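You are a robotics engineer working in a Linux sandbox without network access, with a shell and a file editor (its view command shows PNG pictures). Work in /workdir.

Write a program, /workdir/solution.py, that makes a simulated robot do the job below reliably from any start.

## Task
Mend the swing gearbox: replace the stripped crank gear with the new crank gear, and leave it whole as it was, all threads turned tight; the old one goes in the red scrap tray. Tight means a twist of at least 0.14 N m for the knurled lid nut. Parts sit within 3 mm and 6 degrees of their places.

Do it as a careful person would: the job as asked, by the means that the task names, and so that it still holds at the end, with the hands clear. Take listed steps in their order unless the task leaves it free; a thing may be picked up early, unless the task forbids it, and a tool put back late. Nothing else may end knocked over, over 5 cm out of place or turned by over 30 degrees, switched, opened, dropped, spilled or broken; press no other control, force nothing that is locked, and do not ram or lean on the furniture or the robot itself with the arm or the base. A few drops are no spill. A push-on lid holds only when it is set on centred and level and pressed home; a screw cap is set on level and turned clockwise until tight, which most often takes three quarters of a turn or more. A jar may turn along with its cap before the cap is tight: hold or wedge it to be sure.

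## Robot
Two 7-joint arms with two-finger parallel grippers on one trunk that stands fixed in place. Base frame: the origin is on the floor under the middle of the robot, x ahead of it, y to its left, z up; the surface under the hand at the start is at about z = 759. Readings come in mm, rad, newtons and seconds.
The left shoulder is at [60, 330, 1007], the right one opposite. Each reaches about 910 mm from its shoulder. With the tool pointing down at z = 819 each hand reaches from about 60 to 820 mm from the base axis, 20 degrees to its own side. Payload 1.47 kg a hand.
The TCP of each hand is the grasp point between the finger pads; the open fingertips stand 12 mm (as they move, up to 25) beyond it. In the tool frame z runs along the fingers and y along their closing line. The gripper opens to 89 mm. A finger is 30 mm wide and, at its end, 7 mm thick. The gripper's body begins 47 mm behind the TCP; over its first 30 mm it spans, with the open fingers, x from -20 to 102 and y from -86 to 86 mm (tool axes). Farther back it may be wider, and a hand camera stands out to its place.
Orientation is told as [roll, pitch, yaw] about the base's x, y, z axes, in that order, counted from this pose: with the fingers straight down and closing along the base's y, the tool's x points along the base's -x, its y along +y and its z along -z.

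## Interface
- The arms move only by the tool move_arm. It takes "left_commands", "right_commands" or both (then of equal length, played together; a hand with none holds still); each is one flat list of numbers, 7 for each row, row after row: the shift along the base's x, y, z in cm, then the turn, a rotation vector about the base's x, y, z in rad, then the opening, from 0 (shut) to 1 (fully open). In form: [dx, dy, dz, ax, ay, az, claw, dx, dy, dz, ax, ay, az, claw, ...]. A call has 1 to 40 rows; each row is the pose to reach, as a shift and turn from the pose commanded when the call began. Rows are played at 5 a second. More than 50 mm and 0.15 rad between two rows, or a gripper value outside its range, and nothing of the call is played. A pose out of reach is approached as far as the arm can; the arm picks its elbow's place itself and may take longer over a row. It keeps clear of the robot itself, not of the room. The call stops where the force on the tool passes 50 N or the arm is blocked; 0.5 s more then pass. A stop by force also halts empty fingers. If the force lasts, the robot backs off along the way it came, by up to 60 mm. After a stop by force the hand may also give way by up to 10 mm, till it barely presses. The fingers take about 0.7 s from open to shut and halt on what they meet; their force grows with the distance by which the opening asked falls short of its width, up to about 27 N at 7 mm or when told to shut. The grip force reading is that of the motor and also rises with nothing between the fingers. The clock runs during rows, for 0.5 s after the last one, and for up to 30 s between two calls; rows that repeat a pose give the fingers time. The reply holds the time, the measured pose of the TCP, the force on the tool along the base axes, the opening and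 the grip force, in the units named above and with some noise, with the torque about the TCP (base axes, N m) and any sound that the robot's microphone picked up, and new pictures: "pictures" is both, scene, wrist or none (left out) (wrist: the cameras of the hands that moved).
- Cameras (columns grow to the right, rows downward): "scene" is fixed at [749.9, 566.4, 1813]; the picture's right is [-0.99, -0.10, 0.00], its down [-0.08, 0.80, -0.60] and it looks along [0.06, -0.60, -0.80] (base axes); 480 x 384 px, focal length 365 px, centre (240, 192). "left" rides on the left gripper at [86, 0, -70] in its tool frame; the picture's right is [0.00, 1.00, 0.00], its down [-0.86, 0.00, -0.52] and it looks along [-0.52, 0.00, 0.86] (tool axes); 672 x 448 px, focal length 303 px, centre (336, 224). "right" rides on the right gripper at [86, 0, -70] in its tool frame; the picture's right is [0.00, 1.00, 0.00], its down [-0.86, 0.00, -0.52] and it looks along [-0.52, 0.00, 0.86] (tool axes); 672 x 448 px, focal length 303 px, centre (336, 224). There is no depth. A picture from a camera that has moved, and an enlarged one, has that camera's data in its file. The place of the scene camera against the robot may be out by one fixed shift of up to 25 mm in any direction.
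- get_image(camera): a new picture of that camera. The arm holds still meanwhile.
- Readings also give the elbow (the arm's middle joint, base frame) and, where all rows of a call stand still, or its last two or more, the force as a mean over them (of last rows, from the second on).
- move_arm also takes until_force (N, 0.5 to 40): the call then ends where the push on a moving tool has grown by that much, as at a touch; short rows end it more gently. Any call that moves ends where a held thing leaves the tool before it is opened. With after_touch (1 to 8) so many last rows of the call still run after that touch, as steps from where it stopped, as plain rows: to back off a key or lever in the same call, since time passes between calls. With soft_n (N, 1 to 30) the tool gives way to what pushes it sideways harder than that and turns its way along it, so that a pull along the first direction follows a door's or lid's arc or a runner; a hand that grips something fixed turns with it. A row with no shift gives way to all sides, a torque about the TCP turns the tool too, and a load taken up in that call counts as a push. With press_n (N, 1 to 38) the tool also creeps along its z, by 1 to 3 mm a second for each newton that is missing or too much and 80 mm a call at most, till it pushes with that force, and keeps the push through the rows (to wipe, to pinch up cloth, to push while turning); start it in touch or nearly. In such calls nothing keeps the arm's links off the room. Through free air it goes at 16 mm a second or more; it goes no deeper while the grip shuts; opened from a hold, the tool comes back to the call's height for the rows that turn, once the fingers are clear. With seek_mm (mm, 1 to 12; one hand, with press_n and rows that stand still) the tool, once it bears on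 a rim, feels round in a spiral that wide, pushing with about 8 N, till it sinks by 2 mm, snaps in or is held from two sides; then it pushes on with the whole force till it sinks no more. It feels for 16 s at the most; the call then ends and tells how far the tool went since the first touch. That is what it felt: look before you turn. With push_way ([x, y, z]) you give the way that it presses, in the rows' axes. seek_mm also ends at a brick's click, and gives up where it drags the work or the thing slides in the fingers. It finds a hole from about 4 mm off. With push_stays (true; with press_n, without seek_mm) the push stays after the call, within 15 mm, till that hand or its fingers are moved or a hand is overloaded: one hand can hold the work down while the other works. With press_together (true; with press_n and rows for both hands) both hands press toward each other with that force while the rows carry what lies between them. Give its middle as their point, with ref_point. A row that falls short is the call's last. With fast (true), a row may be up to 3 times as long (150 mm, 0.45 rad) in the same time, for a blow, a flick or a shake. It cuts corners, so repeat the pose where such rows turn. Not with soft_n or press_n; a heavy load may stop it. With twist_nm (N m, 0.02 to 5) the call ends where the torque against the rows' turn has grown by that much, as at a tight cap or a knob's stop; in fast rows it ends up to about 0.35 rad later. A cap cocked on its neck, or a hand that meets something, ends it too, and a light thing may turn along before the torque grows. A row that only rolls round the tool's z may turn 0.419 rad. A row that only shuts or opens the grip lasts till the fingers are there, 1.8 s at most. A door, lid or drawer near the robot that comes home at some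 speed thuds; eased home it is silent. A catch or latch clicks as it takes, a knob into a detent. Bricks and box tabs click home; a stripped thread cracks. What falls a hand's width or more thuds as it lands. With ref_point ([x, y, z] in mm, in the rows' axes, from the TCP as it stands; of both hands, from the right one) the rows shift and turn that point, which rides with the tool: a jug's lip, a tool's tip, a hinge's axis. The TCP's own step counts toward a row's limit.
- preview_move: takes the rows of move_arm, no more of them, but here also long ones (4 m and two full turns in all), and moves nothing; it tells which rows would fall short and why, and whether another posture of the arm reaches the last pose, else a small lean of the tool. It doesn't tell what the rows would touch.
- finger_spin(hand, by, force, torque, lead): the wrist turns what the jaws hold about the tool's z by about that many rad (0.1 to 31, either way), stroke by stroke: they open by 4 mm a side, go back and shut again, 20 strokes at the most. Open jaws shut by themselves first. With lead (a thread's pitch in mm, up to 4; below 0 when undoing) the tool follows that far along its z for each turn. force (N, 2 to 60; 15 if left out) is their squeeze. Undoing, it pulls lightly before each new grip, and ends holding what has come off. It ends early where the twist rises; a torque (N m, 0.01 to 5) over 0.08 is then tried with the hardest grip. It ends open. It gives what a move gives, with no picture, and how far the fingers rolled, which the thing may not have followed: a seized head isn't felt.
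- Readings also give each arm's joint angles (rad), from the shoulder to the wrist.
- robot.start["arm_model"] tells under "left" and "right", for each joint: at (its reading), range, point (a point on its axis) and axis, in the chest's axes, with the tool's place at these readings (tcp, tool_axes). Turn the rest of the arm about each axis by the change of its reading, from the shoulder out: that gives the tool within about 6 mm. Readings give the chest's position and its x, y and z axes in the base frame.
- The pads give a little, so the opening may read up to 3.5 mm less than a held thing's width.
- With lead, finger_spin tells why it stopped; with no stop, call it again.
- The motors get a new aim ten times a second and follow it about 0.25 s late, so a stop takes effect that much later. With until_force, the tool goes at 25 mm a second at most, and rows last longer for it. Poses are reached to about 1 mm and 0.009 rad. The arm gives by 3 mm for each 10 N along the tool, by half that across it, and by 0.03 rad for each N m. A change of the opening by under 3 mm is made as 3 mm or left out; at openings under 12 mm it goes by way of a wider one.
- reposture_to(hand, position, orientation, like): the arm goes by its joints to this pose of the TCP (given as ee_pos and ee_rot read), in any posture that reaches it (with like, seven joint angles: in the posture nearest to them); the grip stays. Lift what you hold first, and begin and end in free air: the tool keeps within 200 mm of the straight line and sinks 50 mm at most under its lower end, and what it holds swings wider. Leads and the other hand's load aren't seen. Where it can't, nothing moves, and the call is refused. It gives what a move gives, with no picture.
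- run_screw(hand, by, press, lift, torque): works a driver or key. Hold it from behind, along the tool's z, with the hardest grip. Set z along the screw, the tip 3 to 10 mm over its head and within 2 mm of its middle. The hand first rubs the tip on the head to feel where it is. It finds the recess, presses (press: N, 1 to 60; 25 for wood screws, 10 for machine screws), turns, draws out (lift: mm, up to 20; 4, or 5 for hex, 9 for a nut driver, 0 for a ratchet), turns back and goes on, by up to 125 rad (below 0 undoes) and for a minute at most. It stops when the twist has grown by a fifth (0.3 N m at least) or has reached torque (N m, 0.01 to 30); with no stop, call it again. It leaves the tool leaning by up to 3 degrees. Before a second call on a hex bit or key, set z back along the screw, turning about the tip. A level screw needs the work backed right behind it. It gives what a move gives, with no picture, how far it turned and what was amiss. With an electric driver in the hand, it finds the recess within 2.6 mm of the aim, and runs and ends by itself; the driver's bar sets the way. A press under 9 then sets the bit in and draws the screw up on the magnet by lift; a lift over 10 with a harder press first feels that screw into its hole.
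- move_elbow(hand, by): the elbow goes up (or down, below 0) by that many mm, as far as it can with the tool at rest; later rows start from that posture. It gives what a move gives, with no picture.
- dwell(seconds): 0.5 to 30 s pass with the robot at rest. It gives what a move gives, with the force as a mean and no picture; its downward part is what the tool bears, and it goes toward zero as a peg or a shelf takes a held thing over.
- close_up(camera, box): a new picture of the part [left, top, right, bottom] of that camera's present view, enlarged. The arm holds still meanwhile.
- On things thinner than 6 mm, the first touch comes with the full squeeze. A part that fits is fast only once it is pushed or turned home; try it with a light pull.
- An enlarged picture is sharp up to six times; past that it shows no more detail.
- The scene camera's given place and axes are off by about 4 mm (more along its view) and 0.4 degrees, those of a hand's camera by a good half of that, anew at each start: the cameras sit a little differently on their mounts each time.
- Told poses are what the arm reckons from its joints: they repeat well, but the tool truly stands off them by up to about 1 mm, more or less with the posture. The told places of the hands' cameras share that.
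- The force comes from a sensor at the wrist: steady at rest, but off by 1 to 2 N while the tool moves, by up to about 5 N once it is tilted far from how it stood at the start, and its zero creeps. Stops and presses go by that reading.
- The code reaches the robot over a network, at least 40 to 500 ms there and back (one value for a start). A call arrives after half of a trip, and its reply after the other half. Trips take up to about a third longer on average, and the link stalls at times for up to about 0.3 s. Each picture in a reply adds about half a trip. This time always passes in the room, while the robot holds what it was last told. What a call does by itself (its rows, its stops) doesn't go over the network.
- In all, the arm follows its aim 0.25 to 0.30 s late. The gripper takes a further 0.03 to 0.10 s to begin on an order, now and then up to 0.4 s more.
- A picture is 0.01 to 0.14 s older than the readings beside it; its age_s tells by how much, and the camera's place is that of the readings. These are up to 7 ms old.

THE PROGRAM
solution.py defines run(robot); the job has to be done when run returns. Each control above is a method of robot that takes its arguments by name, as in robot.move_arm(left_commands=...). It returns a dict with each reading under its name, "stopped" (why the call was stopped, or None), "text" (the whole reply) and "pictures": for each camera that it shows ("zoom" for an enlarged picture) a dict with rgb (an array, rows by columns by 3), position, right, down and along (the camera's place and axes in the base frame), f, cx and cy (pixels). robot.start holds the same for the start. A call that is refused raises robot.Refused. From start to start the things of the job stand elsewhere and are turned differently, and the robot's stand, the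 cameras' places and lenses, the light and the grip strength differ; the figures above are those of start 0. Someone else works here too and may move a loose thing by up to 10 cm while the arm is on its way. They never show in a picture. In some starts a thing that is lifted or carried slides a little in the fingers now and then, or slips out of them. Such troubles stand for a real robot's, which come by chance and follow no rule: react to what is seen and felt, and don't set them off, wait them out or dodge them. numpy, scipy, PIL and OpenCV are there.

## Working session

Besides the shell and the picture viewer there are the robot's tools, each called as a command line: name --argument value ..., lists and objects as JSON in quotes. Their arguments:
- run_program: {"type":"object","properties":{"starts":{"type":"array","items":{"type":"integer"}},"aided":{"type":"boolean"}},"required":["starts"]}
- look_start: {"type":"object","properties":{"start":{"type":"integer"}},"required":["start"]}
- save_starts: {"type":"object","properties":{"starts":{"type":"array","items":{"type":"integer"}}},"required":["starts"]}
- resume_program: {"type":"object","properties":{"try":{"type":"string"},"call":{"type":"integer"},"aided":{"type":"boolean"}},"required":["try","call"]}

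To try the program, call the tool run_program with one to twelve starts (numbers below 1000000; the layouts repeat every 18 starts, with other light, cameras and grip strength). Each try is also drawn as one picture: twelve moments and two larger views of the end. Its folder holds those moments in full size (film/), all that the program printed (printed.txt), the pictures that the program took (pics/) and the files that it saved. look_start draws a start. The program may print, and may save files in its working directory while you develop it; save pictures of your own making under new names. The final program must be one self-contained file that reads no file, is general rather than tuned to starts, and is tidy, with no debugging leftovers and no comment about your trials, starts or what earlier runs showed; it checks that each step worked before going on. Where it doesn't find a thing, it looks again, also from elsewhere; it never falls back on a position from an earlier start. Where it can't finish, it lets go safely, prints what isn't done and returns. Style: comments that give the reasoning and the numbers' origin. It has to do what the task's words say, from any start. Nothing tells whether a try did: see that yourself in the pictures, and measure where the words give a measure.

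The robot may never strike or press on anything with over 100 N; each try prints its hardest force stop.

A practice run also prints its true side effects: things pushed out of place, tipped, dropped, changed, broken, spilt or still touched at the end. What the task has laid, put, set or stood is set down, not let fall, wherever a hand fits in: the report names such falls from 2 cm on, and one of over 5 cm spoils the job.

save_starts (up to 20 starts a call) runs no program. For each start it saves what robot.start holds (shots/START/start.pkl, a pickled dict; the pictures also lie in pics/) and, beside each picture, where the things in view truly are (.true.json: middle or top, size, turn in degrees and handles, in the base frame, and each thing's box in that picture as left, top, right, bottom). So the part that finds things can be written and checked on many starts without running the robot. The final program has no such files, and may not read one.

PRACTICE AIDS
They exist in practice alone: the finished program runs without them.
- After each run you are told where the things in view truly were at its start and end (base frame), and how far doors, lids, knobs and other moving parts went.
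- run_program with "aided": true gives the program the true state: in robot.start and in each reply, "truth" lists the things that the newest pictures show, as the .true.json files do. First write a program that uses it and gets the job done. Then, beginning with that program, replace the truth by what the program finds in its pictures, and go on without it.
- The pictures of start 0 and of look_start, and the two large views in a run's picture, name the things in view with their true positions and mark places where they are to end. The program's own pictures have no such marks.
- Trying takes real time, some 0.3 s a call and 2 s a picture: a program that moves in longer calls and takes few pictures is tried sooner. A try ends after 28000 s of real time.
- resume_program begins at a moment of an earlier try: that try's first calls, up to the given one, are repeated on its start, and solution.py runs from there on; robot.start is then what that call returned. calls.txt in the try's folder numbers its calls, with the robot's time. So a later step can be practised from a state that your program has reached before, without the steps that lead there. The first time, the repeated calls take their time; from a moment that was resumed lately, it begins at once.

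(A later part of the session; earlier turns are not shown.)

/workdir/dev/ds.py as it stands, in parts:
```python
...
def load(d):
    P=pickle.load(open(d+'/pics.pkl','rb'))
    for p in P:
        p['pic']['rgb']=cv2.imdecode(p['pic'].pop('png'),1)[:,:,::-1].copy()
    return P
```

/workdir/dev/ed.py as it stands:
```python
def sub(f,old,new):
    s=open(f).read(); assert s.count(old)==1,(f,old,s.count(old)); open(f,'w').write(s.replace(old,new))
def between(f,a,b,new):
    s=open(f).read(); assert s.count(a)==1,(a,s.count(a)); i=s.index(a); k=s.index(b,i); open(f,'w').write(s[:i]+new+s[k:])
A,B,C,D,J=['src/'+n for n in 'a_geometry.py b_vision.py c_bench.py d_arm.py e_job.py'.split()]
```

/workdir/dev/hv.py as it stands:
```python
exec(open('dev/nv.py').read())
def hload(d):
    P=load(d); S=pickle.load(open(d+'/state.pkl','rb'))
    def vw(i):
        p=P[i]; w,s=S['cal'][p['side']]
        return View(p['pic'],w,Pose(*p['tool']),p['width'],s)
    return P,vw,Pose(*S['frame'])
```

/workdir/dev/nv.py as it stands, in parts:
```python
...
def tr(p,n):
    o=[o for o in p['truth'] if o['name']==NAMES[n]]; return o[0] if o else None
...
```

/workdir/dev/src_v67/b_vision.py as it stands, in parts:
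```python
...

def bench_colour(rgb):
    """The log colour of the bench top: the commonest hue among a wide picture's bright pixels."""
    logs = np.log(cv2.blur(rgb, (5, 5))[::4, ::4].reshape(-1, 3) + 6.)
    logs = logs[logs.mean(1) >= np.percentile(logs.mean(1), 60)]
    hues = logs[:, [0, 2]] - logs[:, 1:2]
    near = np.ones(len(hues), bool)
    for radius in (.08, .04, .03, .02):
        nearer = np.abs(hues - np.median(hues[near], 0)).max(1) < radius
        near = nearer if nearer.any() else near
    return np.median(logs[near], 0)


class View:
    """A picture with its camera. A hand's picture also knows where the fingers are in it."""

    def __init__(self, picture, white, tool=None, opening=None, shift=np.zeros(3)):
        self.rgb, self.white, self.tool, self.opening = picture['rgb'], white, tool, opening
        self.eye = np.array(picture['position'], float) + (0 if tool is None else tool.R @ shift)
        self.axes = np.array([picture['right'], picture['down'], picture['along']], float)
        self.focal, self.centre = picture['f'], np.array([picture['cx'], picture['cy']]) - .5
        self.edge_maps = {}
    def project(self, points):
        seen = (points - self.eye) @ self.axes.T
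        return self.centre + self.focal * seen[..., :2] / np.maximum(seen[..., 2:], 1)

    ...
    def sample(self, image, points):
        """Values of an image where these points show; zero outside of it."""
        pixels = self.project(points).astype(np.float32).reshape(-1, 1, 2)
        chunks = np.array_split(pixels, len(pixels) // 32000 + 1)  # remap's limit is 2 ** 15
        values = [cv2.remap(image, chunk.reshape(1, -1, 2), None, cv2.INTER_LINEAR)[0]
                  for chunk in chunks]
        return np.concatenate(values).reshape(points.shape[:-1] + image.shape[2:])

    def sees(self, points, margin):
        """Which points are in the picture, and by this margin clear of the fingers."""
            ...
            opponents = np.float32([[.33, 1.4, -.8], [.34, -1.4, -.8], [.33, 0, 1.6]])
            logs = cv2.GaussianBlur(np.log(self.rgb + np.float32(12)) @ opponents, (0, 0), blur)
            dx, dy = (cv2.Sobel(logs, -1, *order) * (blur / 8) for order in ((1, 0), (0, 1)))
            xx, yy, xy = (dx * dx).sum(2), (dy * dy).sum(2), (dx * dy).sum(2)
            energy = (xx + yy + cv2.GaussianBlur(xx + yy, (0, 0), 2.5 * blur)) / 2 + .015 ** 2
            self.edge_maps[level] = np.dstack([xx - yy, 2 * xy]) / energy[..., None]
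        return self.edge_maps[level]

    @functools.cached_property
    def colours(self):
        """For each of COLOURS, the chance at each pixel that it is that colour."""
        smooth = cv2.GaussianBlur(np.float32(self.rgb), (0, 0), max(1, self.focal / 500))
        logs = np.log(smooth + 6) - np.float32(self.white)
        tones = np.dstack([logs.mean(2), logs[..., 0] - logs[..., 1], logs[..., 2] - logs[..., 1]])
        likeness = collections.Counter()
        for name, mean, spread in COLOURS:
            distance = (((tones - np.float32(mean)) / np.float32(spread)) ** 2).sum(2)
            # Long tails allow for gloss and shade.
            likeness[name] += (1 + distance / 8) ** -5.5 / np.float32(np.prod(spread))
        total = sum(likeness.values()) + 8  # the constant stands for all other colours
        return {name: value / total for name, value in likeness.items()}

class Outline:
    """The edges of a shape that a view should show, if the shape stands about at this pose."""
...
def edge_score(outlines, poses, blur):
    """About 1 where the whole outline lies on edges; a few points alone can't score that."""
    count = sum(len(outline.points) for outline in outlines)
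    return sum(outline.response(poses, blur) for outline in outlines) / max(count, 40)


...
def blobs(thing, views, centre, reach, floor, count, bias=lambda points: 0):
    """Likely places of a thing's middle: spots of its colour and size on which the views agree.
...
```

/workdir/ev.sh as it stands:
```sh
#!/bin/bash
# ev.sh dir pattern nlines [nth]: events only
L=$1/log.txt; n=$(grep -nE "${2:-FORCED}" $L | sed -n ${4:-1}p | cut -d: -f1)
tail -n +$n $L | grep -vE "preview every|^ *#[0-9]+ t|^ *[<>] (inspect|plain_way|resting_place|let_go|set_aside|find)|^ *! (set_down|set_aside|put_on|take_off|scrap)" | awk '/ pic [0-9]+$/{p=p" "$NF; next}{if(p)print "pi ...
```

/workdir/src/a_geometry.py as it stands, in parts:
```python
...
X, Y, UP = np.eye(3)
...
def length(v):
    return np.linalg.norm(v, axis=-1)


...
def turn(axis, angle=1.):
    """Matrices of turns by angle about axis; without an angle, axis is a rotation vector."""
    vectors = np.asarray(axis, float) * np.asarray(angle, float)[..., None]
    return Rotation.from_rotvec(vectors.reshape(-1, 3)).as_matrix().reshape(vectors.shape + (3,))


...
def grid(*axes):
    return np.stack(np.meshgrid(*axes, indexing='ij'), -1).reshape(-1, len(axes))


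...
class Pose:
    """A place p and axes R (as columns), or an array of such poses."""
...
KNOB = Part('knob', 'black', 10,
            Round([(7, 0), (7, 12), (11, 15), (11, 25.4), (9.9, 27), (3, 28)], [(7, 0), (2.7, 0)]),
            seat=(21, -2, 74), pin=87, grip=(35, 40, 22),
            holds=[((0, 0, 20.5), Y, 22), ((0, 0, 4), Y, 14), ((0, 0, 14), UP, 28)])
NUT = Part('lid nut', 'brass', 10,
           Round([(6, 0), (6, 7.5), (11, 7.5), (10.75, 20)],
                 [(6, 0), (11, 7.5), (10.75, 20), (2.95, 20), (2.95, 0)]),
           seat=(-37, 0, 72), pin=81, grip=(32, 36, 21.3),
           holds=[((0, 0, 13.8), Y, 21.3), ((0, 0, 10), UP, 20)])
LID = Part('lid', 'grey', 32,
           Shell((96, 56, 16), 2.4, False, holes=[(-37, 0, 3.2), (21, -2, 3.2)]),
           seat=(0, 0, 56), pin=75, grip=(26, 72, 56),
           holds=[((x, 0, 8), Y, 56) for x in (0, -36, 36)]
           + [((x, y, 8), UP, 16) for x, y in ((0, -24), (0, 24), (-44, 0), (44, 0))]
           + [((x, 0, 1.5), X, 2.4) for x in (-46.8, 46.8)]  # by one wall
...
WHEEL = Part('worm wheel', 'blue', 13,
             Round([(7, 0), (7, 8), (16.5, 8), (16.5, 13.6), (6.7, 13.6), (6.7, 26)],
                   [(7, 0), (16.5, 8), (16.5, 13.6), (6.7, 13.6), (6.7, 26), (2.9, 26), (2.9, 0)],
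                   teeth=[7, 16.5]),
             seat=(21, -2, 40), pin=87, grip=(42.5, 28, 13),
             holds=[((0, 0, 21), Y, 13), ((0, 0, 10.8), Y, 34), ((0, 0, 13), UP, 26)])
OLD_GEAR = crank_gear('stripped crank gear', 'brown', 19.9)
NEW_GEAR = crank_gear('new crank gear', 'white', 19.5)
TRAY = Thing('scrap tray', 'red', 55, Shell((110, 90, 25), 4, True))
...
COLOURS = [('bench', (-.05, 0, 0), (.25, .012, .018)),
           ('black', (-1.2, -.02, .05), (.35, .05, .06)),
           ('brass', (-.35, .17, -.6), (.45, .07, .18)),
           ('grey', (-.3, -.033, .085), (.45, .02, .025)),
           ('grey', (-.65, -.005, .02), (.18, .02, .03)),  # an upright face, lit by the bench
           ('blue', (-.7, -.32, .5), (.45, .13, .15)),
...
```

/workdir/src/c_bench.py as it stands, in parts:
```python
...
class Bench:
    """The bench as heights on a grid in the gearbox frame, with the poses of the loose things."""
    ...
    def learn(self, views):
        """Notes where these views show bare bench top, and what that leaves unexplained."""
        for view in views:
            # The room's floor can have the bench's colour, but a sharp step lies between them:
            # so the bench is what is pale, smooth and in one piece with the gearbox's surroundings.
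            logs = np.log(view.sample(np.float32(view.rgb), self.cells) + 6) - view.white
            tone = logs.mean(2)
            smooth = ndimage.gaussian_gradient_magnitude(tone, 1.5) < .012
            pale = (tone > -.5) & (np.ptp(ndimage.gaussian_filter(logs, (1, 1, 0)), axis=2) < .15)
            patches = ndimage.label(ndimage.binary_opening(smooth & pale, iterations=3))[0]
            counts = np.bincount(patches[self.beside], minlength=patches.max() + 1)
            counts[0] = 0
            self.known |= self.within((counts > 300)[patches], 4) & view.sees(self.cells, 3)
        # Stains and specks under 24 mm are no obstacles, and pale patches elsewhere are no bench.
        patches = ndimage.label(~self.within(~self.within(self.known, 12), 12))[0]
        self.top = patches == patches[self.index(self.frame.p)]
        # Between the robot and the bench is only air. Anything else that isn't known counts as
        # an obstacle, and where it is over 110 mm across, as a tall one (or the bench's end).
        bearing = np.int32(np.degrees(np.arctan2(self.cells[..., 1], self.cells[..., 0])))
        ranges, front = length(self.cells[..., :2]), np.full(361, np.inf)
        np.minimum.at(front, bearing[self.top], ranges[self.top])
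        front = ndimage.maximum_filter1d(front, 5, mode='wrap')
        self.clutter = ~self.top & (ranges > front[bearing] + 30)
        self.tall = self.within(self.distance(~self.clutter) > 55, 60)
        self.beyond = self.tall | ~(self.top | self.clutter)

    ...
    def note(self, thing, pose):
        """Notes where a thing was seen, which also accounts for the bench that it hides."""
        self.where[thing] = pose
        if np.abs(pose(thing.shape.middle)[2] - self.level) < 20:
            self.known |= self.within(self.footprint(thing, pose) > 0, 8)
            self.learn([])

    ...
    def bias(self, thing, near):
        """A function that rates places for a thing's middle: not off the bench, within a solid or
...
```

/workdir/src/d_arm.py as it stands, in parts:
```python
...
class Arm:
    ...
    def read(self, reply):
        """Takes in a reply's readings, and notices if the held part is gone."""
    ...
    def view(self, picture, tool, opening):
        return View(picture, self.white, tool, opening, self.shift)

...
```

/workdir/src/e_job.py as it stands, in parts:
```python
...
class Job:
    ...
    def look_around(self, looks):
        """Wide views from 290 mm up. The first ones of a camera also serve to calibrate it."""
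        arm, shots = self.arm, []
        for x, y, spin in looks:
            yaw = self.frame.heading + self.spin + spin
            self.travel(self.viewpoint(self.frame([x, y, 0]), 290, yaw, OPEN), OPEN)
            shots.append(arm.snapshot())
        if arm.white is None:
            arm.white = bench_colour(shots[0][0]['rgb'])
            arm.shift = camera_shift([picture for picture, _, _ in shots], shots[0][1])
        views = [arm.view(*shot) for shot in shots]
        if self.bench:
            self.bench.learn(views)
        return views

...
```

run_program --starts '[3006,3007,3008,3009,3010,3011,3012,3013,3014,3015,3016,3017]' --aided true

```text
start 3006: the program ran to its end; ended at 663 s after 243 calls; force stops 0; side effects: none; picture: runs/074_start3006/film.png
truly, at the start (base frame, mm): new crank gear middle [647.0, 138.0, 772.0], turned 40.0 degrees; gearbox lid middle [610.0, -42.0, 823.0], turned -90.0 degrees; knurled lid nut middle [610.0, -5.0, 841.0], turned -90.0 degrees; swing knob middle [608.0, -63.0, 847.0], turned -90.0 degrees; swing scrap top [505.0, 47.0, 763.0], turned -92.0 degrees; red scrap tray middle [505.0, 47.0, 771.0], turned -92.0 degrees
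truly, at the end (base frame, mm): gearbox lid middle [611.0, -41.0, 823.0], turned -90.0 degrees; knurled lid nut middle [610.0, -5.0, 841.0], turned -68.0 degrees; swing knob middle [608.0, -63.0, 847.0], turned -90.0 degrees; stripped crank gear middle [508.0, 47.0, 776.0], turned -90.0 degrees; swing scrap top [505.0, 47.0, 763.0], turned -92.0 degrees
truly, parts that move: press ram slides from 0 (shut) to 44 (open) mm: -0 at the start, -0 to -0 on the way, -0 at the end
The gearbox is mended.
calls 243 clock 662.5 cpu 33

start 3007: the program ran to its end; ended at 666 s after 248 calls; force stops 0; side effects: none; picture: runs/074_start3007/film.png
truly, at the start (base frame, mm): new crank gear middle [674.0, 15.0, 772.0], turned -141.0 degrees; gearbox lid middle [610.0, -142.0, 823.0], turned -90.0 degrees; knurled lid nut middle [610.0, -105.0, 841.0], turned -90.0 degrees; swing knob middle [608.0, -163.0, 847.0], turned -90.0 degrees; swing scrap top [511.0, -113.0, 763.0], turned -101.0 degrees; red scrap tray middle [511.0, -113.0, 771.0], turned -101.0 degrees
truly, at the end (base frame, mm): new crank gear middle [608.0, -136.0, 812.0], turned -139.0 degrees; gearbox lid middle [610.0, -142.0, 823.0], turned -90.0 degrees; knurled lid nut middle [610.0, -105.0, 841.0], turned 1.0 degrees; swing knob middle [608.0, -163.0, 847.0], turned -90.0 degrees; stripped crank gear middle [517.0, -112.0, 776.0], turned -75.0 degrees; swing scrap top [511.0, -113.0, 763.0], turned -101.0 degrees
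truly, parts that move: press ram slides from 0 (shut) to 44 (open) mm: -0 at the start, -0 to -0 on the way, -0 at the end
The gearbox is mended.
calls 248 clock 665.9 cpu 34

start 3008: the program ran to its end; ended at 628 s after 250 calls; force stops 0; side effects: none; picture: runs/074_start3008/film.png
truly, at the start (base frame, mm): new crank gear middle [439.0, -19.0, 772.0], turned 96.0 degrees; gearbox lid middle [510.0, -42.0, 823.0], turned -90.0 degrees; knurled lid nut middle [510.0, -5.0, 841.0], turned -90.0 degrees; swing knob middle [508.0, -63.0, 847.0], turned -90.0 degrees; swing scrap top [484.0, 135.0, 763.0], turned -69.0 degrees; red scrap tray middle [484.0, 135.0, 771.0], turned -69.0 degrees
truly, at the end (base frame, mm): gearbox lid middle [511.0, -42.0, 823.0], turned -90.0 degrees; knurled lid nut middle [510.0, -5.0, 841.0], turned -33.0 degrees; swing knob middle [508.0, -63.0, 847.0], turned -90.0 degrees; stripped crank gear middle [490.0, 123.0, 776.0], turned -90.0 degrees; swing scrap top [484.0, 134.0, 763.0], turned -69.0 degrees
truly, parts that move: press ram slides from 0 (shut) to 44 (open) mm: -0 at the start, -0 to -0 on the way, -0 at the end; press lever turns from 0 (shut) to 115 (open) degrees: -0 at the start, -0 to -0 on the way, -0 at the end
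The gearbox is mended.
calls 250 clock 628.0 cpu 34

start 3009: the program ran to its end; ended at 606 s after 239 calls; force stops 0; side effects: none; picture: runs/074_start3009/film.png
truly, at the start (base frame, mm): new crank gear middle [597.0, 90.0, 772.0], turned 138.0 degrees; gearbox lid middle [510.0, -92.0, 823.0], turned -90.0 degrees; knurled lid nut middle [510.0, -55.0, 841.0], turned -90.0 degrees; swing knob middle [508.0, -113.0, 847.0], turned -90.0 degrees; swing scrap top [502.0, 58.0, 763.0], turned 93.0 degrees; red scrap tray middle [502.0, 58.0, 771.0], turned 93.0 degrees
truly, at the end (base frame, mm): gearbox lid middle [511.0, -93.0, 823.0], turned -90.0 degrees; knurled lid nut middle [510.0, -55.0, 841.0], turned -105.0 degrees; swing knob middle [508.0, -113.0, 847.0], turned -91.0 degrees; stripped crank gear middle [505.0, 53.0, 776.0], turned -90.0 degrees; swing scrap top [502.0, 58.0, 763.0], turned 93.0 degrees
truly, parts that move: press ram slides from 0 (shut) to 44 (open) mm: -0 at the start, -0 to -0 on the way, -0 at the end
The gearbox is mended.
calls 239 clock 606.0 cpu 35

start 3010: the program ran to its end; ended at 616 s after 239 calls; force stops 0; side effects: none; picture: runs/074_start3010/film.png
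truly, at the start (base frame, mm): new crank gear middle [519.0, -99.0, 772.0], turned -85.0 degrees; gearbox lid middle [610.0, -142.0, 823.0], turned -90.0 degrees; knurled lid nut middle [610.0, -105.0, 841.0], turned -90.0 degrees; swing knob middle [608.0, -163.0, 847.0], turned -90.0 degrees; swing scrap top [572.0, 39.0, 763.0], turned 8.0 degrees; red scrap tray middle [572.0, 39.0, 771.0], turned 8.0 degrees
truly, at the end (base frame, mm): new crank gear middle [608.0, -136.0, 812.0], turned -86.0 degrees; gearbox lid middle [611.0, -142.0, 823.0], turned -90.0 degrees; knurled lid nut middle [610.0, -105.0, 841.0], turned 1.0 degrees; swing knob middle [608.0, -163.0, 847.0], turned -96.0 degrees; stripped crank gear middle [572.0, 37.0, 776.0], turned -90.0 degrees; swing scrap top [573.0, 39.0, 763.0], turned 8.0 degrees
truly, parts that move: press ram slides from 0 (shut) to 44 (open) mm: -0 at the start, -0 to -0 on the way, -0 at the end
The gearbox is mended.
calls 239 clock 616.0 cpu 35

start 3011: the program ran to its end; ended at 630 s after 251 calls; force stops 0; side effects: none; picture: runs/074_start3011/film.png
truly, at the start (base frame, mm): new crank gear middle [468.0, 399.0, 772.0], turned 22.0 degrees; gearbox lid middle [567.0, 437.0, 823.0], turned -45.0 degrees; knurled lid nut middle [541.0, 463.0, 841.0], turned -45.0 degrees; swing knob middle [580.0, 421.0, 847.0], turned -45.0 degrees; swing scrap top [428.0, 561.0, 763.0], turned 173.0 degrees; red scrap tray middle [428.0, 561.0, 771.0], turned 173.0 degrees
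truly, at the end (base frame, mm): gearbox lid middle [568.0, 437.0, 823.0], turned -45.0 degrees; knurled lid nut middle [541.0, 463.0, 841.0], turned -29.0 degrees; swing knob middle [580.0, 421.0, 847.0], turned -45.0 degrees; stripped crank gear middle [441.0, 562.0, 776.0], turned -60.0 degrees; swing scrap top [428.0, 561.0, 763.0], turned 173.0 degrees; red scrap tray middle [428.0, 561.0, 771.0], turned 173.0 degrees
truly, parts that move: press ram slides from 0 (shut) to 44 (open) mm: -0 at the start, -0 to -0 on the way, -0 at the end
The gearbox is mended.
calls 251 clock 630.0 cpu 34

start 3012: the program ran to its end; ended at 602 s after 243 calls; force stops 0; side effects: none; picture: runs/074_start3012/film.png
truly, at the start (base frame, mm): new crank gear middle [515.0, 15.0, 772.0], turned -98.0 degrees; gearbox lid middle [610.0, -42.0, 823.0], turned -90.0 degrees; knurled lid nut middle [610.0, -5.0, 841.0], turned -90.0 degrees; swing knob middle [608.0, -63.0, 847.0], turned -90.0 degrees; swing scrap top [604.0, 146.0, 763.0], turned -51.0 degrees; red scrap tray middle [604.0, 146.0, 771.0], turned -51.0 degrees
truly, at the end (base frame, mm): gearbox lid middle [610.0, -42.0, 823.0], turned -91.0 degrees; knurled lid nut middle [610.0, -5.0, 841.0], turned -68.0 degrees; swing knob middle [608.0, -63.0, 847.0], turned -90.0 degrees; stripped crank gear middle [610.0, 139.0, 776.0], turned -90.0 degrees; swing scrap top [604.0, 146.0, 763.0], turned -51.0 degrees
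truly, parts that move: press ram slides from 0 (shut) to 44 (open) mm: -0 at the start, -0 to -0 on the way, -0 at the end
The gearbox is mended.
calls 243 clock 602.2 cpu 34

start 3013: the program ran to its end; ended at 716 s after 250 calls; force stops 0; side effects: none; picture: runs/074_start3013/film.png
truly, at the start (base frame, mm): new crank gear middle [633.0, 100.0, 772.0], turned 24.0 degrees; gearbox lid middle [560.0, -92.0, 823.0], turned -90.0 degrees; knurled lid nut middle [560.0, -55.0, 841.0], turned -90.0 degrees; swing knob middle [558.0, -113.0, 847.0], turned -90.0 degrees; swing scrap top [501.0, 35.0, 763.0], turned -87.0 degrees; red scrap tray middle [501.0, 35.0, 771.0], turned -87.0 degrees
truly, at the end (base frame, mm): gearbox lid middle [561.0, -92.0, 823.0], turned -90.0 degrees; knurled lid nut middle [560.0, -55.0, 841.0], turned -79.0 degrees; swing knob middle [558.0, -113.0, 847.0], turned -90.0 degrees; stripped crank gear middle [503.0, 37.0, 776.0], turned -90.0 degrees; swing scrap top [501.0, 35.0, 763.0], turned -87.0 degrees
truly, parts that move: press ram slides from 0 (shut) to 44 (open) mm: -0 at the start, -0 to -0 on the way, -0 at the end
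The gearbox is mended.
calls 250 clock 716.2 cpu 34

start 3014: the program ran to its end; ended at 660 s after 252 calls; force stops 0; side effects: none; picture: runs/074_start3014/film.png
truly, at the start (base frame, mm): new crank gear middle [699.0, 95.0, 772.0], turned -138.0 degrees; gearbox lid middle [610.0, -42.0, 823.0], turned -90.0 degrees; knurled lid nut middle [610.0, -5.0, 841.0], turned -90.0 degrees; swing knob middle [608.0, -63.0, 847.0], turned -90.0 degrees; swing scrap top [586.0, 112.0, 763.0], turned 53.0 degrees; red scrap tray middle [586.0, 112.0, 771.0], turned 53.0 degrees
truly, at the end (base frame, mm): gearbox lid middle [610.0, -43.0, 823.0], turned -90.0 degrees; knurled lid nut middle [610.0, -5.0, 841.0], turned -68.0 degrees; swing knob middle [608.0, -63.0, 847.0], turned -91.0 degrees; stripped crank gear middle [583.0, 111.0, 776.0], turned -90.0 degrees; swing scrap top [586.0, 112.0, 763.0], turned 53.0 degrees
truly, parts that move: press ram slides from 0 (shut) to 44 (open) mm: -0 at the start, -0 to -0 on the way, -0 at the end
The gearbox is mended.
calls 252 clock 660.3 cpu 34

start 3015: the program ran to its end; ended at 626 s after 235 calls; force stops 0; side effects: none; picture: runs/074_start3015/film.png
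truly, at the start (base frame, mm): new crank gear middle [589.0, 42.0, 772.0], turned 131.0 degrees; gearbox lid middle [660.0, -92.0, 823.0], turned -90.0 degrees; knurled lid nut middle [660.0, -55.0, 841.0], turned -90.0 degrees; swing knob middle [658.0, -113.0, 847.0], turned -90.0 degrees; swing scrap top [563.0, -89.0, 763.0], turned 180.0 degrees; red scrap tray middle [563.0, -89.0, 771.0], turned 180.0 degrees
truly, at the end (base frame, mm): new crank gear middle [658.0, -86.0, 812.0], turned 133.0 degrees; gearbox lid middle [661.0, -92.0, 823.0], turned -90.0 degrees; knurled lid nut middle [660.0, -55.0, 841.0], turned -19.0 degrees; swing knob middle [658.0, -113.0, 847.0], turned -90.0 degrees; stripped crank gear middle [574.0, -86.0, 776.0], turned -90.0 degrees; swing scrap top [563.0, -89.0, 763.0], turned 180.0 degrees
truly, parts that move: press ram slides from 0 (shut) to 44 (open) mm: -0 at the start, -0 to -0 on the way, -0 at the end; press lever turns from 0 (shut) to 115 (open) degrees: -0 at the start, -0 to -0 on the way, -0 at the end
The gearbox is mended.
calls 235 clock 626.1 cpu 35

start 3016: the program ran to its end; ended at 703 s after 245 calls; force stops 0; side effects: none; picture: runs/074_start3016/film.png
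truly, at the start (base frame, mm): new crank gear middle [493.0, 117.0, 772.0], turned 38.0 degrees; gearbox lid middle [567.0, -58.0, 823.0], turned -45.0 degrees; knurled lid nut middle [541.0, -32.0, 841.0], turned -45.0 degrees; swing knob middle [581.0, -74.0, 847.0], turned -45.0 degrees; swing scrap top [422.0, -20.0, 763.0], turned -92.0 degrees; red scrap tray middle [422.0, -20.0, 771.0], turned -92.0 degrees
truly, at the end (base frame, mm): new crank gear middle [562.0, -55.0, 812.0], turned 40.0 degrees; gearbox lid middle [568.0, -57.0, 823.0], turned -45.0 degrees; knurled lid nut middle [541.0, -32.0, 841.0], turned -14.0 degrees; swing knob middle [581.0, -74.0, 847.0], turned -45.0 degrees; stripped crank gear middle [423.0, -13.0, 776.0], turned -60.0 degrees; swing scrap top [422.0, -20.0, 763.0], turned -92.0 degrees; sponge middle [495.0, 566.0, 916.0]; nail brush middle [580.0, 637.0, 917.0], turned -53.0 degrees
truly, parts that move: press ram slides from 0 (shut) to 44 (open) mm: -0 at the start, -0 to -0 on the way, -0 at the end
The gearbox is mended.
calls 245 clock 702.5 cpu 34

start 3017: the program ran to its end; ended at 221 s after 102 calls; force stops 0; side effects: none; picture: runs/074_start3017/film.png
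truly, at the start (base frame, mm): new crank gear middle [516.0, 151.0, 772.0], turned 71.0 degrees; gearbox lid middle [560.0, -92.0, 823.0], turned -90.0 degrees; knurled lid nut middle [560.0, -55.0, 841.0], turned -90.0 degrees; swing knob middle [558.0, -113.0, 847.0], turned -90.0 degrees; swing scrap top [470.0, -16.0, 763.0], turned -102.0 degrees; red scrap tray middle [470.0, -16.0, 771.0], turned -102.0 degrees
truly, at the end (base frame, mm): new crank gear middle [516.0, 151.0, 772.0], turned 71.0 degrees; gearbox lid middle [560.0, -92.0, 823.0], turned -90.0 degrees; knurled lid nut middle [560.0, -55.0, 841.0], turned -90.0 degrees; swing knob middle [558.0, -113.0, 847.0], turned -90.0 degrees; swing scrap top [470.0, -16.0, 763.0], turned -102.0 degrees
truly, parts that move: press ram slides from 0 (shut) to 44 (open) mm: -0 at the start, -0 to -0 on the way, -0 at the end; left front guard clip turns from 0 (shut) to 90 (open) degrees: 90 at the start, 90 to 90 on the way, 90 at the end
Giving up: the new crank gear is nowhere to be seen. Not done: find the gearbox, the tray and the new gear; pull the knob off; unscrew the lid nut; lift the lid off; lift the worm wheel out; put the stripped gear into the scrap tray; fit the new crank gear; fit the worm wheel; fit the lid; screw the lid nut tight; push the knob home; see that the stripped gear is still in the tray.
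calls 102 clock 221.4 cpu 77
```

```bash
cd /workdir && ./ev.sh runs/074_start3017 "survey" 50 1 | cut -c1-150; python - <<'E'
import pickle,cv2,numpy as np
P=pickle.load(open('runs/074_start3017/pics.pkl','rb'))
ims=[cv2.resize(cv2.imdecode(P[i]['pic']['png'],1),(448,299)) for i in (0,1,2,6,7,8)]
cv2.imwrite('/tmp/a.png',np.vstack([np.hstack(ims[:3]),np.hstack(ims[3:])]))
E
```

```text
> survey 
> first_sight 
< first_sight [<[558. -88. 759.] hd -87 tilt 0.0>,[v,v]] 1.3s 
> withdraw right 
pics 0 1 2 3 4 5
judge foot_of knob 1.25 <[ 558.6 -113.9 832.9] hd 0 tilt 0.0> ERR [ 0.64 -0.9 -0.12]
judge foot_of lid nut 1.26 <[560.3 -55.6 830.9] hd 0 tilt 0.0> ERR [ 0.27 -0.6 -0.07]
> set_frame [ 558.64 -113.9 832.88] [560.27 -55.6 830.93] 
> touch_bench 
< touch_bench 759.70 0.1s 
> measure_gearbox [v,v,v] 
judge foot_of knob 1.69 <[ 559. -114.1 833.7] hd 0 tilt 0.0> ERR [ 0.97 -1.12 0.7 ]
judge foot_of lid nut 1.70 <[560.7 -55.3 831.7] hd 0 tilt 0.0> ERR [ 0.75 -0.3 0.7 ]
judge foot_of knob 1.83 <[ 557.9 -115. 833.7] hd 0 tilt 0.0> ERR [-0.06 -2.03 0.7 ]
judge foot_of lid nut 1.52 <[560.1 -56.6 831.7] hd 0 tilt 0.0> ERR [ 0.07 -1.64 0.7 ]
judge foot_of knob 1.87 <[ 557.9 -113.6 833.7] hd 0 tilt 0.0> ERR [-0.14 -0.62 0.7 ]
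judge foot_of lid nut 1.55 <[559.4 -55.1 831.7] hd 0 tilt 0.0> ERR [-0.59 -0.1 0.7 ]
> set_frame [ 558.26 -114.26 833.7 ] [560.08 -55.69 831.7 ] 
> fit_tray [v,v,v] [477.69 -10.47 767.7 ] [0. 0.17 0.35 0.52 0.7 0.87 1.05 1.22 1.4 1.57 1.75 1.92 
judge fit_tray scrap tray 1.49 <[471.4 -15.7 759.7] hd 78 tilt 0.0> ERR [1.42 0.34 1.2 ] 
< fit_tray True 0.8s 
pics 6 7 8
recognise new crank gear [410.19 8.28 767.7 ] 0.35 <[390. -1.1 775.3] yaw -6 lean 60> ERR [-114.79 -152.12 -3.24]
pics 9 10 11
recognise new crank gear [410.19 -29.22 767.7 ] 0.33 <[390.3 -38.9 776.5] hd 1 tilt 61.5> ERR [-137.07 -189.95 10.7 ]
pics 12 13 14
recognise new crank gear [ 646.44 -246.72 767.7 ] 0.10 <[ 625.1 -233.3 777.6] hd 153 tilt 95.1> ERR [ 120.78 -389.91 4.45]
pics 15 16 17 18 19
recognise new crank gear [ 485.19 -134.22 767.7 ] 0.28 <[ 507.7 -128.4 777.2] hd 179 tilt 52.8> ERR [ 2.07 -279.46 13.09]
pics 20 21 22
recognise new crank gear [ 395.19 -201.72 767.7 ] 0.30 <[ 390.3 -185.8 769.9] hd 1 tilt 70.7> ERR [-137.97 -336.88 2.2 ]
pics 23 24 25 26 27 28 29
recognise new crank gear [ 500.19 -175.47 767.7 ] 0.26 <[ 508. -176.4 778.6] hd 179 tilt 55.9> ERR [ 2.76 -327.6 13.85]
! find Stuck('the new crank gear is nowhere to be seen') 
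! survey Stuck('the new crank gear is nowhere to be seen') 
> withdraw left 
```

View /tmp/a.png

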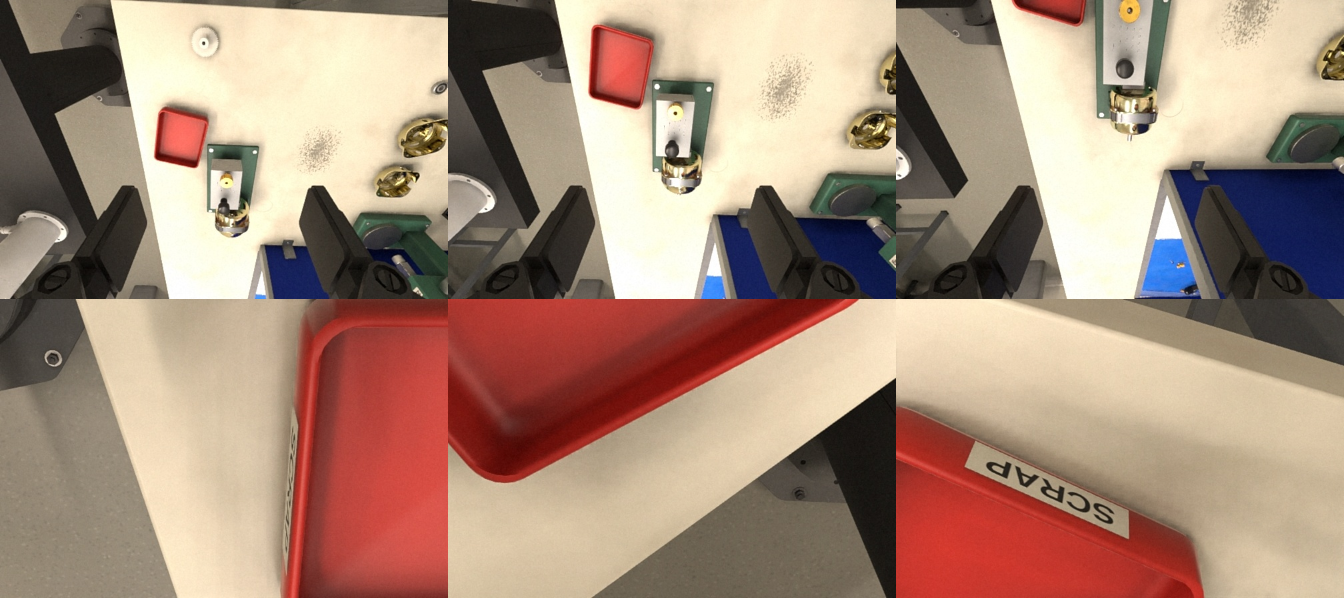

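```bash
cd /workdir && cat > /tmp/t.py <<'E'
exec(open('dev/hv.py').read())
P,vw,F=hload('runs/074_start3017')
v=vw(0); print('white',np.exp(v.white)-6)
g=v.project(np.array([516,151,765.])).astype(int); print(g)
def tones(c):
    l=np.log(np.array(c,float)+6)-v.white; return np.array([l.mean(),l[0]-l[1],l[2]-l[1]]).round(3)
for name,(x,y) in dict(gear=g+[10,4],gear2=g+[-10,4],near=g+[40,0],near2=g+[-40,0],mid=(450,300),low=(300,400),edge=(215,250)).items():
    c=v.rgb[y-2:y+3,x-2:x+3].reshape(-1,3).mean(0); print(name,c,tones(c))
ims=[]
for i in (0,1,2):
    v=vw(i); ims.append(cv2.resize(np.uint8(255*v.colours['white']),(448,299)))
ims2=[cv2.resize(np.uint8(255*(vw(i).rgb.max(2)>=250)),(448,299)) for i in (0,1,2)]
cv2.imwrite('/tmp/a.png',np.vstack([np.hstack(ims),np.hstack(ims2)]))
E
python /tmp/t.py
```

```text
white [254. 243. 208.]
[306  63]
gear [229.08 212.92 188.72] [-0.11  0.03  0.03]
gear2 [252.96 241.04 215.04] [0.01 0.   0.04]
near [253.68 234.24 200.28] [-0.03  0.04 -0.  ]
near2 [253.8  244.76 208.84] [ 0.   -0.01 -0.  ]
mid [253.36 250.52 212.84] [ 0.02 -0.03 -0.01]
low [253.2  253.96 239.24] [ 0.06 -0.05  0.09]
edge [222.   216.48 198.88] [-0.1  -0.02  0.07]
```

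View /tmp/a.png

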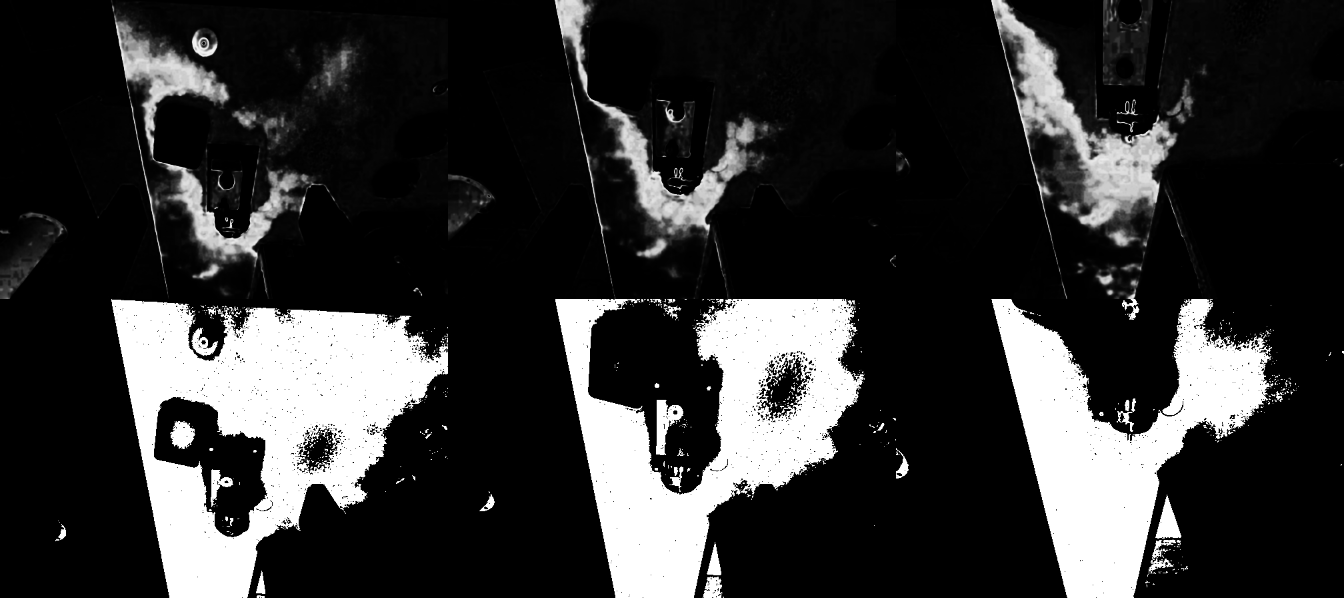

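```bash
cd /workdir && cat > dev/wide.py <<'E'
exec(open('dev/hv.py').read())
import pickle,os
def cache():
    out={}
    for d in sorted(glob.glob('runs/0[4-9]*')+glob.glob('runs/1*')):
        st=int(d.split('start')[-1])
        if st in out or not os.path.exists(d+'/state.pkl') or not os.path.exists(d+'/pics.pkl'): continue
        try:
            P=pickle.load(open(d+'/pics.pkl','rb'))[:6]; S=pickle.load(open(d+'/state.pkl','rb'))
            if len(P)<6 or P[0]['pic']['f']>400 or P[2]['pic']['f']>400 or not P[0]['truth']: continue
            S['cal'][P[0]['side']]; S['frame']
        except Exception as e: continue
        out[st]=(d,P,S)
    pickle.dump(out,open('dev/wide.pkl','wb'))
def wide(gain=1):
    for st,(d,P,S) in pickle.load(open('dev/wide.pkl','rb')).items():
        pics=[]
        for p in P[:3]:
            q=dict(p['pic']); im=cv2.imdecode(q['png'],1)[:,:,::-1]
            q['rgb']=np.uint8(np.clip(im*np.float32(gain)+.5,0,255)); pics.append(q)
        yield st,P,S,pics,Pose(*S['frame'])
def find_truth(P,n):
    for p in P[:3]:
        o=tr(p,n)
        if o: return np.array(o['centre'])
E
cat > /tmp/t.py <<'E'
exec(open('dev/wide.py').read())
cache()
rows=[]
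for st,P,S,pics,F in wide():
    w=np.exp(bench_colour(pics[0]['rgb']))-6
    rows.append((w.max(),st,w.round(),[round((p['rgb'].max(2)>=250).mean(),2) for p in pics],[(np.exp(bench_colour(p['rgb']))-6).max().round() for p in pics]))
rows.sort(key=lambda r:-r[0]); print(len(rows))
for r in rows[:14]+rows[-4:]: print(*r[1:])
E
python /tmp/t.py | sed 's/np.float64//g'
```

```text
80
3017 [254. 242. 207.] [(0.39), (0.32), (0.27)] [(254.0), (251.0), (243.0)]
1014 [247. 227. 196.] [(0.33), (0.25), (0.19)] [(247.0), (234.0), (222.0)]
234567 [247. 234. 214.] [(0.26), (0.19), (0.16)] [(247.0), (239.0), (228.0)]
141 [239. 218. 198.] [(0.15), (0.02), (0.29)] [(239.0), (227.0), (254.0)]
54 [234. 229. 205.] [(0.07), (0.23), (0.22)] [(234.0), (243.0), (238.0)]
81234 [226. 213. 195.] [(0.0), (0.02), (0.01)] [(226.0), (221.0), (230.0)]
3006 [224. 226. 203.] [(0.01), (0.01), (0.0)] [(226.0), (219.0), (215.0)]
456790 [222. 206. 182.] [(0.04), (0.0), (0.0)] [(222.0), (199.0), (209.0)]
1016 [220. 212. 193.] [(0.04), (0.01), (0.05)] [(220.0), (215.0), (231.0)]
115 [220. 203. 177.] [(0.07), (0.01), (0.0)] [(220.0), (208.0), (194.0)]
152 [217. 204. 177.] [(0.0), (0.0), (0.0)] [(217.0), (205.0), (190.0)]
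345679 [212. 199. 174.] [(0.0), (0.01), (0.14)] [(212.0), (218.0), (235.0)]
110 [212. 191. 164.] [(0.0), (0.0), (0.0)] [(212.0), (200.0), (212.0)]
1012 [211. 202. 183.] [(0.0), (0.05), (0.1)] [(211.0), (221.0), (229.0)]
130 [156. 153. 136.] [(0.0), (0.0), (0.0)] [(156.0), (159.0), (177.0)]
123456 [154. 148. 141.] [(0.0), (0.0), (0.0)] [(154.0), (160.0), (193.0)]
45678 [153. 146. 127.] [(0.0), (0.0), (0.0)] [(153.0), (175.0), (173.0)]
3008 [146. 146. 130.] [(0.0), (0.0), (0.0)] [(146.0), (153.0), (146.0)]
```

```bash
cd /workdir && cat > /tmp/g.py <<'E'
exec(open('dev/wide.py').read())
import sys
def views_of(P,S,pics):
    try: w=bench_colour(*[p['rgb'] for p in pics])
    except TypeError: w=bench_colour(pics[0]['rgb'])
    return [View(q,w,Pose(*p['tool']),p['width'],S['cal'][p['side']][1]) for p,q in zip(P,pics)],w
if __name__=='__main__':
  for level in map(float,sys.argv[1:]):
    res=[];n=0
    for st,P,S,pics,F in wide():
        n+=1
        if level:
            if n%3: continue
            top=np.exp(np.median(np.log(np.percentile(pics[0]['rgb'].max(2),85))))
            for q in pics: q['rgb']=np.uint8(np.clip(q['rgb']*np.float32(level/top)+.5,0,255))
        V,w=views_of(P,S,pics); b=Bench(F,V)
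        for part in (KNOB,NUT,LID,WHEEL,OLD_GEAR): b.where[part]=F*Pose(part.seat)
        t=find_truth(P,'tray'); b.note(TRAY,Pose([t[0],t[1],b.level],turn(UP,np.radians(tr(P[0],'tray')['yaw']))))
        g=find_truth(P,'new')
        if g is None: continue
        c=blobs(NEW_GEAR,V,F.p,330,b.level,8,b.bias(NEW_GEAR,F.p))
        rank=[i for i,x in enumerate(c) if length((x-g)[:2])<22]
        res.append((st,rank[0] if rank else 9,int(b.top.sum()*4/100)))
    print(level,len(res),'rank>0:',[r[:2] for r in res if r[1]],'bench cm2 min',sorted(r[2] for r in res)[:4],'median',np.median([r[2] for r in res]),flush=True)
E
time python /tmp/g.py 0 270 300
```

```text
0.0 80 rank>0: [(54, 2), (3017, 3)] bench cm2 min [2450, 2451, 2507, 3038] median 3233.5
270.0 26 rank>0: [(55, 3), (58, 1), (67, 1), (1014, 9), (1017, 9), (123456, 1), (79, 2), (110, 1), (131, 9), (146, 9), (3009, 3), (3015, 9)] bench cm2 min [2389, 2429, 2468, 2540] median 3223.5
300.0 26 rank>0: [(5, 9), (55, 9), (58, 9), (61, 9), (64, 9), (67, 9), (70, 9), (1008, 9), (1011, 9), (1014, 9), (1017, 9), (123456, 9), (31337, 9), (456790, 9), (70007, 9), (79, 9), (110, 9), (126, 9), (131, 9), (139, 9), (146, 9), (3006, 9), (3009, 9), (3012, 9), (3015, 9)] bench cm2 min [2490, 2974, 3053, 3088] median 3264.0
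real	3m30.595s
user	5m9.175s
sys	0m9.036s
```

```bash
cd /workdir && python - <<'E'
exec(open('dev/ed.py').read())
between(B,"def bench_colour(rgb):","class View:",'''CLIPPED = 250  # within the grain of 255, a channel no longer tells how bright a thing is


def bench_colour(*pictures):
    """The log colour of the bench top: the commonest hue among wide pictures' bright pixels."""
    pixels = np.vstack([cv2.blur(rgb, (5, 5))[::4, ::4].reshape(-1, 3) for rgb in pictures])
    tops = pixels.max(1)
    bright = min(np.percentile(tops, 60), np.percentile(tops[tops < CLIPPED], 85))
    logs = np.log(pixels[(tops >= bright) & (tops < CLIPPED)] + 6.)
    hues = logs[:, [0, 2]] - logs[:, 1:2]
    near = np.ones(len(hues), bool)
    for radius in (.08, .04, .03, .02):
        nearer = np.abs(hues - np.median(hues[near], 0)).max(1) < radius
        near = nearer if nearer.any() else near
    return np.median(logs[near], 0)


''')
sub(B,'''    @functools.cached_property
    def colours(self):
        """For each of COLOURS, the chance at each pixel that it is that colour."""
        smooth = cv2.GaussianBlur(np.float32(self.rgb), (0, 0), max(1, self.focal / 500))
        logs = np.log(smooth + 6) - np.float32(self.white)
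        tones =''','''    def logs(self, rgb):
        """Log colours relative to the bench. Overexposed, the bench itself would pass for white,
        so a clipped channel is taken to be at least as far over the bench as the others."""
        logs, clipped = np.log(rgb + 6) - np.float32(self.white), rgb > CLIPPED
        least = np.where(clipped, logs.max(2, keepdims=True), logs).min(2, keepdims=True)
        return np.where(clipped, np.maximum(logs, least), logs)

    @functools.cached_property
    def colours(self):
        """For each of COLOURS, the chance at each pixel that it is that colour."""
        logs = self.logs(cv2.GaussianBlur(np.float32(self.rgb), (0, 0), max(1, self.focal / 500)))
        tones =''')
sub(C,"logs = np.log(view.sample(np.float32(view.rgb), self.cells) + 6) - view.white","logs = view.logs(view.sample(np.float32(view.rgb), self.cells))")
sub(J,"arm.white = bench_colour(shots[0][0]['rgb'])","arm.white = bench_colour(*(picture['rgb'] for picture, _, _ in shots))")
E
time python /tmp/g.py 0 270 300
```

```text
0.0 80 rank>0: [] bench cm2 min [2450, 2451, 2507, 3037] median 3234.5
270.0 26 rank>0: [(131, 1)] bench cm2 min [2452, 3099, 3183, 3188] median 3230.5
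300.0 26 rank>0: [(55, 1), (64, 1), (70, 1), (1008, 4), (1017, 4), (123456, 9), (70007, 3), (79, 9), (111, 2), (110, 5), (131, 9), (139, 1), (146, 9), (3006, 1), (3009, 7), (3015, 1)] bench cm2 min [2470, 3107, 3184, 3203] median 3229.5
real	3m53.993s
user	5m31.275s
sys	0m10.878s
```

```bash
cd /workdir && cat > /tmp/g2.py <<'E'
exec(open('/tmp/g.py').read().split("if __name__")[0])
def standing(thing,views,places):
    pose=Pose(np.median(places,0))
    outl=[Outline(thing.shape,Pose(v.eye*[1,1,0]+UP*places[0,2]-60*v.axes[1]*[1,1,0]),v) for v in views]
    tot=0;wit=0
    for o,v in zip(outl,views):
        seen=v.sees(places,3); s=np.zeros(len(places))
        s[seen]=edge_score([o],Pose(places[seen]),1.5)
        tot=tot+s; wit=wit+seen
    return tot/np.maximum(wit,1.33)
for level in map(float,sys.argv[1:]):
    res=[];n=0
    for st,P,S,pics,F in wide():
        n+=1
        if n%3: continue
        if level:
            top=np.exp(np.median(np.log(np.percentile(pics[0]['rgb'].max(2),85))))
            for q in pics: q['rgb']=np.uint8(np.clip(q['rgb']*np.float32(level/top)+.5,0,255))
        V,w=views_of(P,S,pics)
        g=find_truth(P,'new')
        a=np.arange(-330,331,3.); places=grid(F.p[0]+a,F.p[1]+a,[F.p[2]])
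        t=time.time(); s=standing(NEW_GEAR,V,places); t=time.time()-t
        d=length((places-g)[:,:2])
        res.append((st,round(s[d<6].max(),2),round(s[d>25].max(),2)))
    print(level,t,res,flush=True)
E
time python /tmp/g2.py 0 300 | sed 's/np.float64//g; s/[()]//g'
```

```text
0.0 0.8209109306335449 [5, 0.0, 0.0, 55, 0.0, 0.42, 58, 0.05, 0.49, 61, 0.0, 0.06, 64, 0.0, 0.0, 67, 0.28, 0.62, 70, 0.09, 0.44, 1008, 0.3, 0.34, 1011, 0.35, 0.54, 1014, 0.1, 0.32, 1017, 0.87, 0.39, 123456, 0.42, 0.49, 31337, 0.01, 0.02, 456790, 0.36, 0.65, 70007, 0.0, 0.0, 79, 0.36, 0.41, 111, 0.0, 0.0, 110, 0.18, 0.32, 126, 0.0, 0.0, 131, 0.06, 0.22, 139, 0.33, 0.59, 146, 0.08, 0.32, 3006, 0.0, 0.41, 3009, 0.0, 0.0, 3012, 0.0, 0.0, 3015, 0.63, 0.6]
300.0 0.5708518028259277 [5, 0.0, 0.0, 55, 0.0, 0.42, 58, 0.03, 0.49, 61, 0.0, 0.06, 64, 0.0, 0.0, 67, 0.11, 0.62, 70, 0.06, 0.44, 1008, 0.28, 0.33, 1011, 0.37, 0.54, 1014, 0.04, 0.32, 1017, 0.57, 0.4, 123456, 0.18, 0.48, 31337, 0.01, 0.02, 456790, 0.26, 0.65, 70007, 0.0, 0.0, 79, 0.3, 0.41, 111, 0.0, 0.0, 110, 0.17, 0.32, 126, 0.0, 0.0, 131, 0.03, 0.22, 139, 0.36, 0.59, 146, 0.03, 0.32, 3006, 0.0, 0.41, 3009, 0.0, 0.0, 3012, 0.0, 0.0, 3015, 0.52, 0.56]
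real	0m15.978s
user	0m13.502s
sys	0m2.570s
```

```bash
cd /workdir && sed -i 's|Pose(v.eye\*\[1,1,0\]+UP\*places\[0,2\]-60\*v.axes\[1\]\*\[1,1,0\])|Pose(v.eye+v.axes[2]*(places[0,2]-v.eye[2])/v.axes[2,2])|' /tmp/g2.py && time python /tmp/g2.py 0 300 | sed 's/np.float64//g; s/), (/ | /g; s/[()]//g'
```

```text
0.0 1.3731801509857178 [5, 0.82 | 0.26 | 55, 0.69 | 0.3 | 58, 0.67 | 0.29 | 61, 0.48 | 0.29 | 64, 0.5 | 0.29 | 67, 0.77 | 0.24 | 70, 0.73 | 0.3 | 1008, 0.52 | 0.28 | 1011, 0.59 | 0.27 | 1014, 0.59 | 0.27 | 1017, 0.77 | 0.33 | 123456, 0.68 | 0.26 | 31337, 0.75 | 0.28 | 456790, 0.6 | 0.29 | 70007, 0.77 | 0.3 | 79, 0.44 | 0.27 | 111, 0.54 | 0.3 | 110, 0.59 | 0.42 | 126, 0.49 | 0.28 | 131, 0.61 | 0.28 | 139, 0.73 | 0.26 | 146, 0.77 | 0.26 | 3006, 0.44 | 0.29 | 3009, 0.51 | 0.26 | 3012, 0.66 | 0.27 | 3015, 0.69 | 0.35]
300.0 1.5586471557617188 [5, 0.79 | 0.26 | 55, 0.67 | 0.29 | 58, 0.65 | 0.29 | 61, 0.48 | 0.29 | 64, 0.45 | 0.28 | 67, 0.62 | 0.24 | 70, 0.64 | 0.3 | 1008, 0.5 | 0.29 | 1011, 0.59 | 0.28 | 1014, 0.39 | 0.28 | 1017, 0.55 | 0.32 | 123456, 0.55 | 0.27 | 31337, 0.6 | 0.28 | 456790, 0.57 | 0.3 | 70007, 0.57 | 0.31 | 79, 0.41 | 0.26 | 111, 0.56 | 0.3 | 110, 0.63 | 0.43 | 126, 0.52 | 0.29 | 131, 0.43 | 0.26 | 139, 0.75 | 0.26 | 146, 0.57 | 0.26 | 3006, 0.42 | 0.29 | 3009, 0.5 | 0.26 | 3012, 0.59 | 0.27 | 3015, 0.61 | 0.34]
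real	1m35.239s
user	1m12.746s
sys	0m22.475s
```

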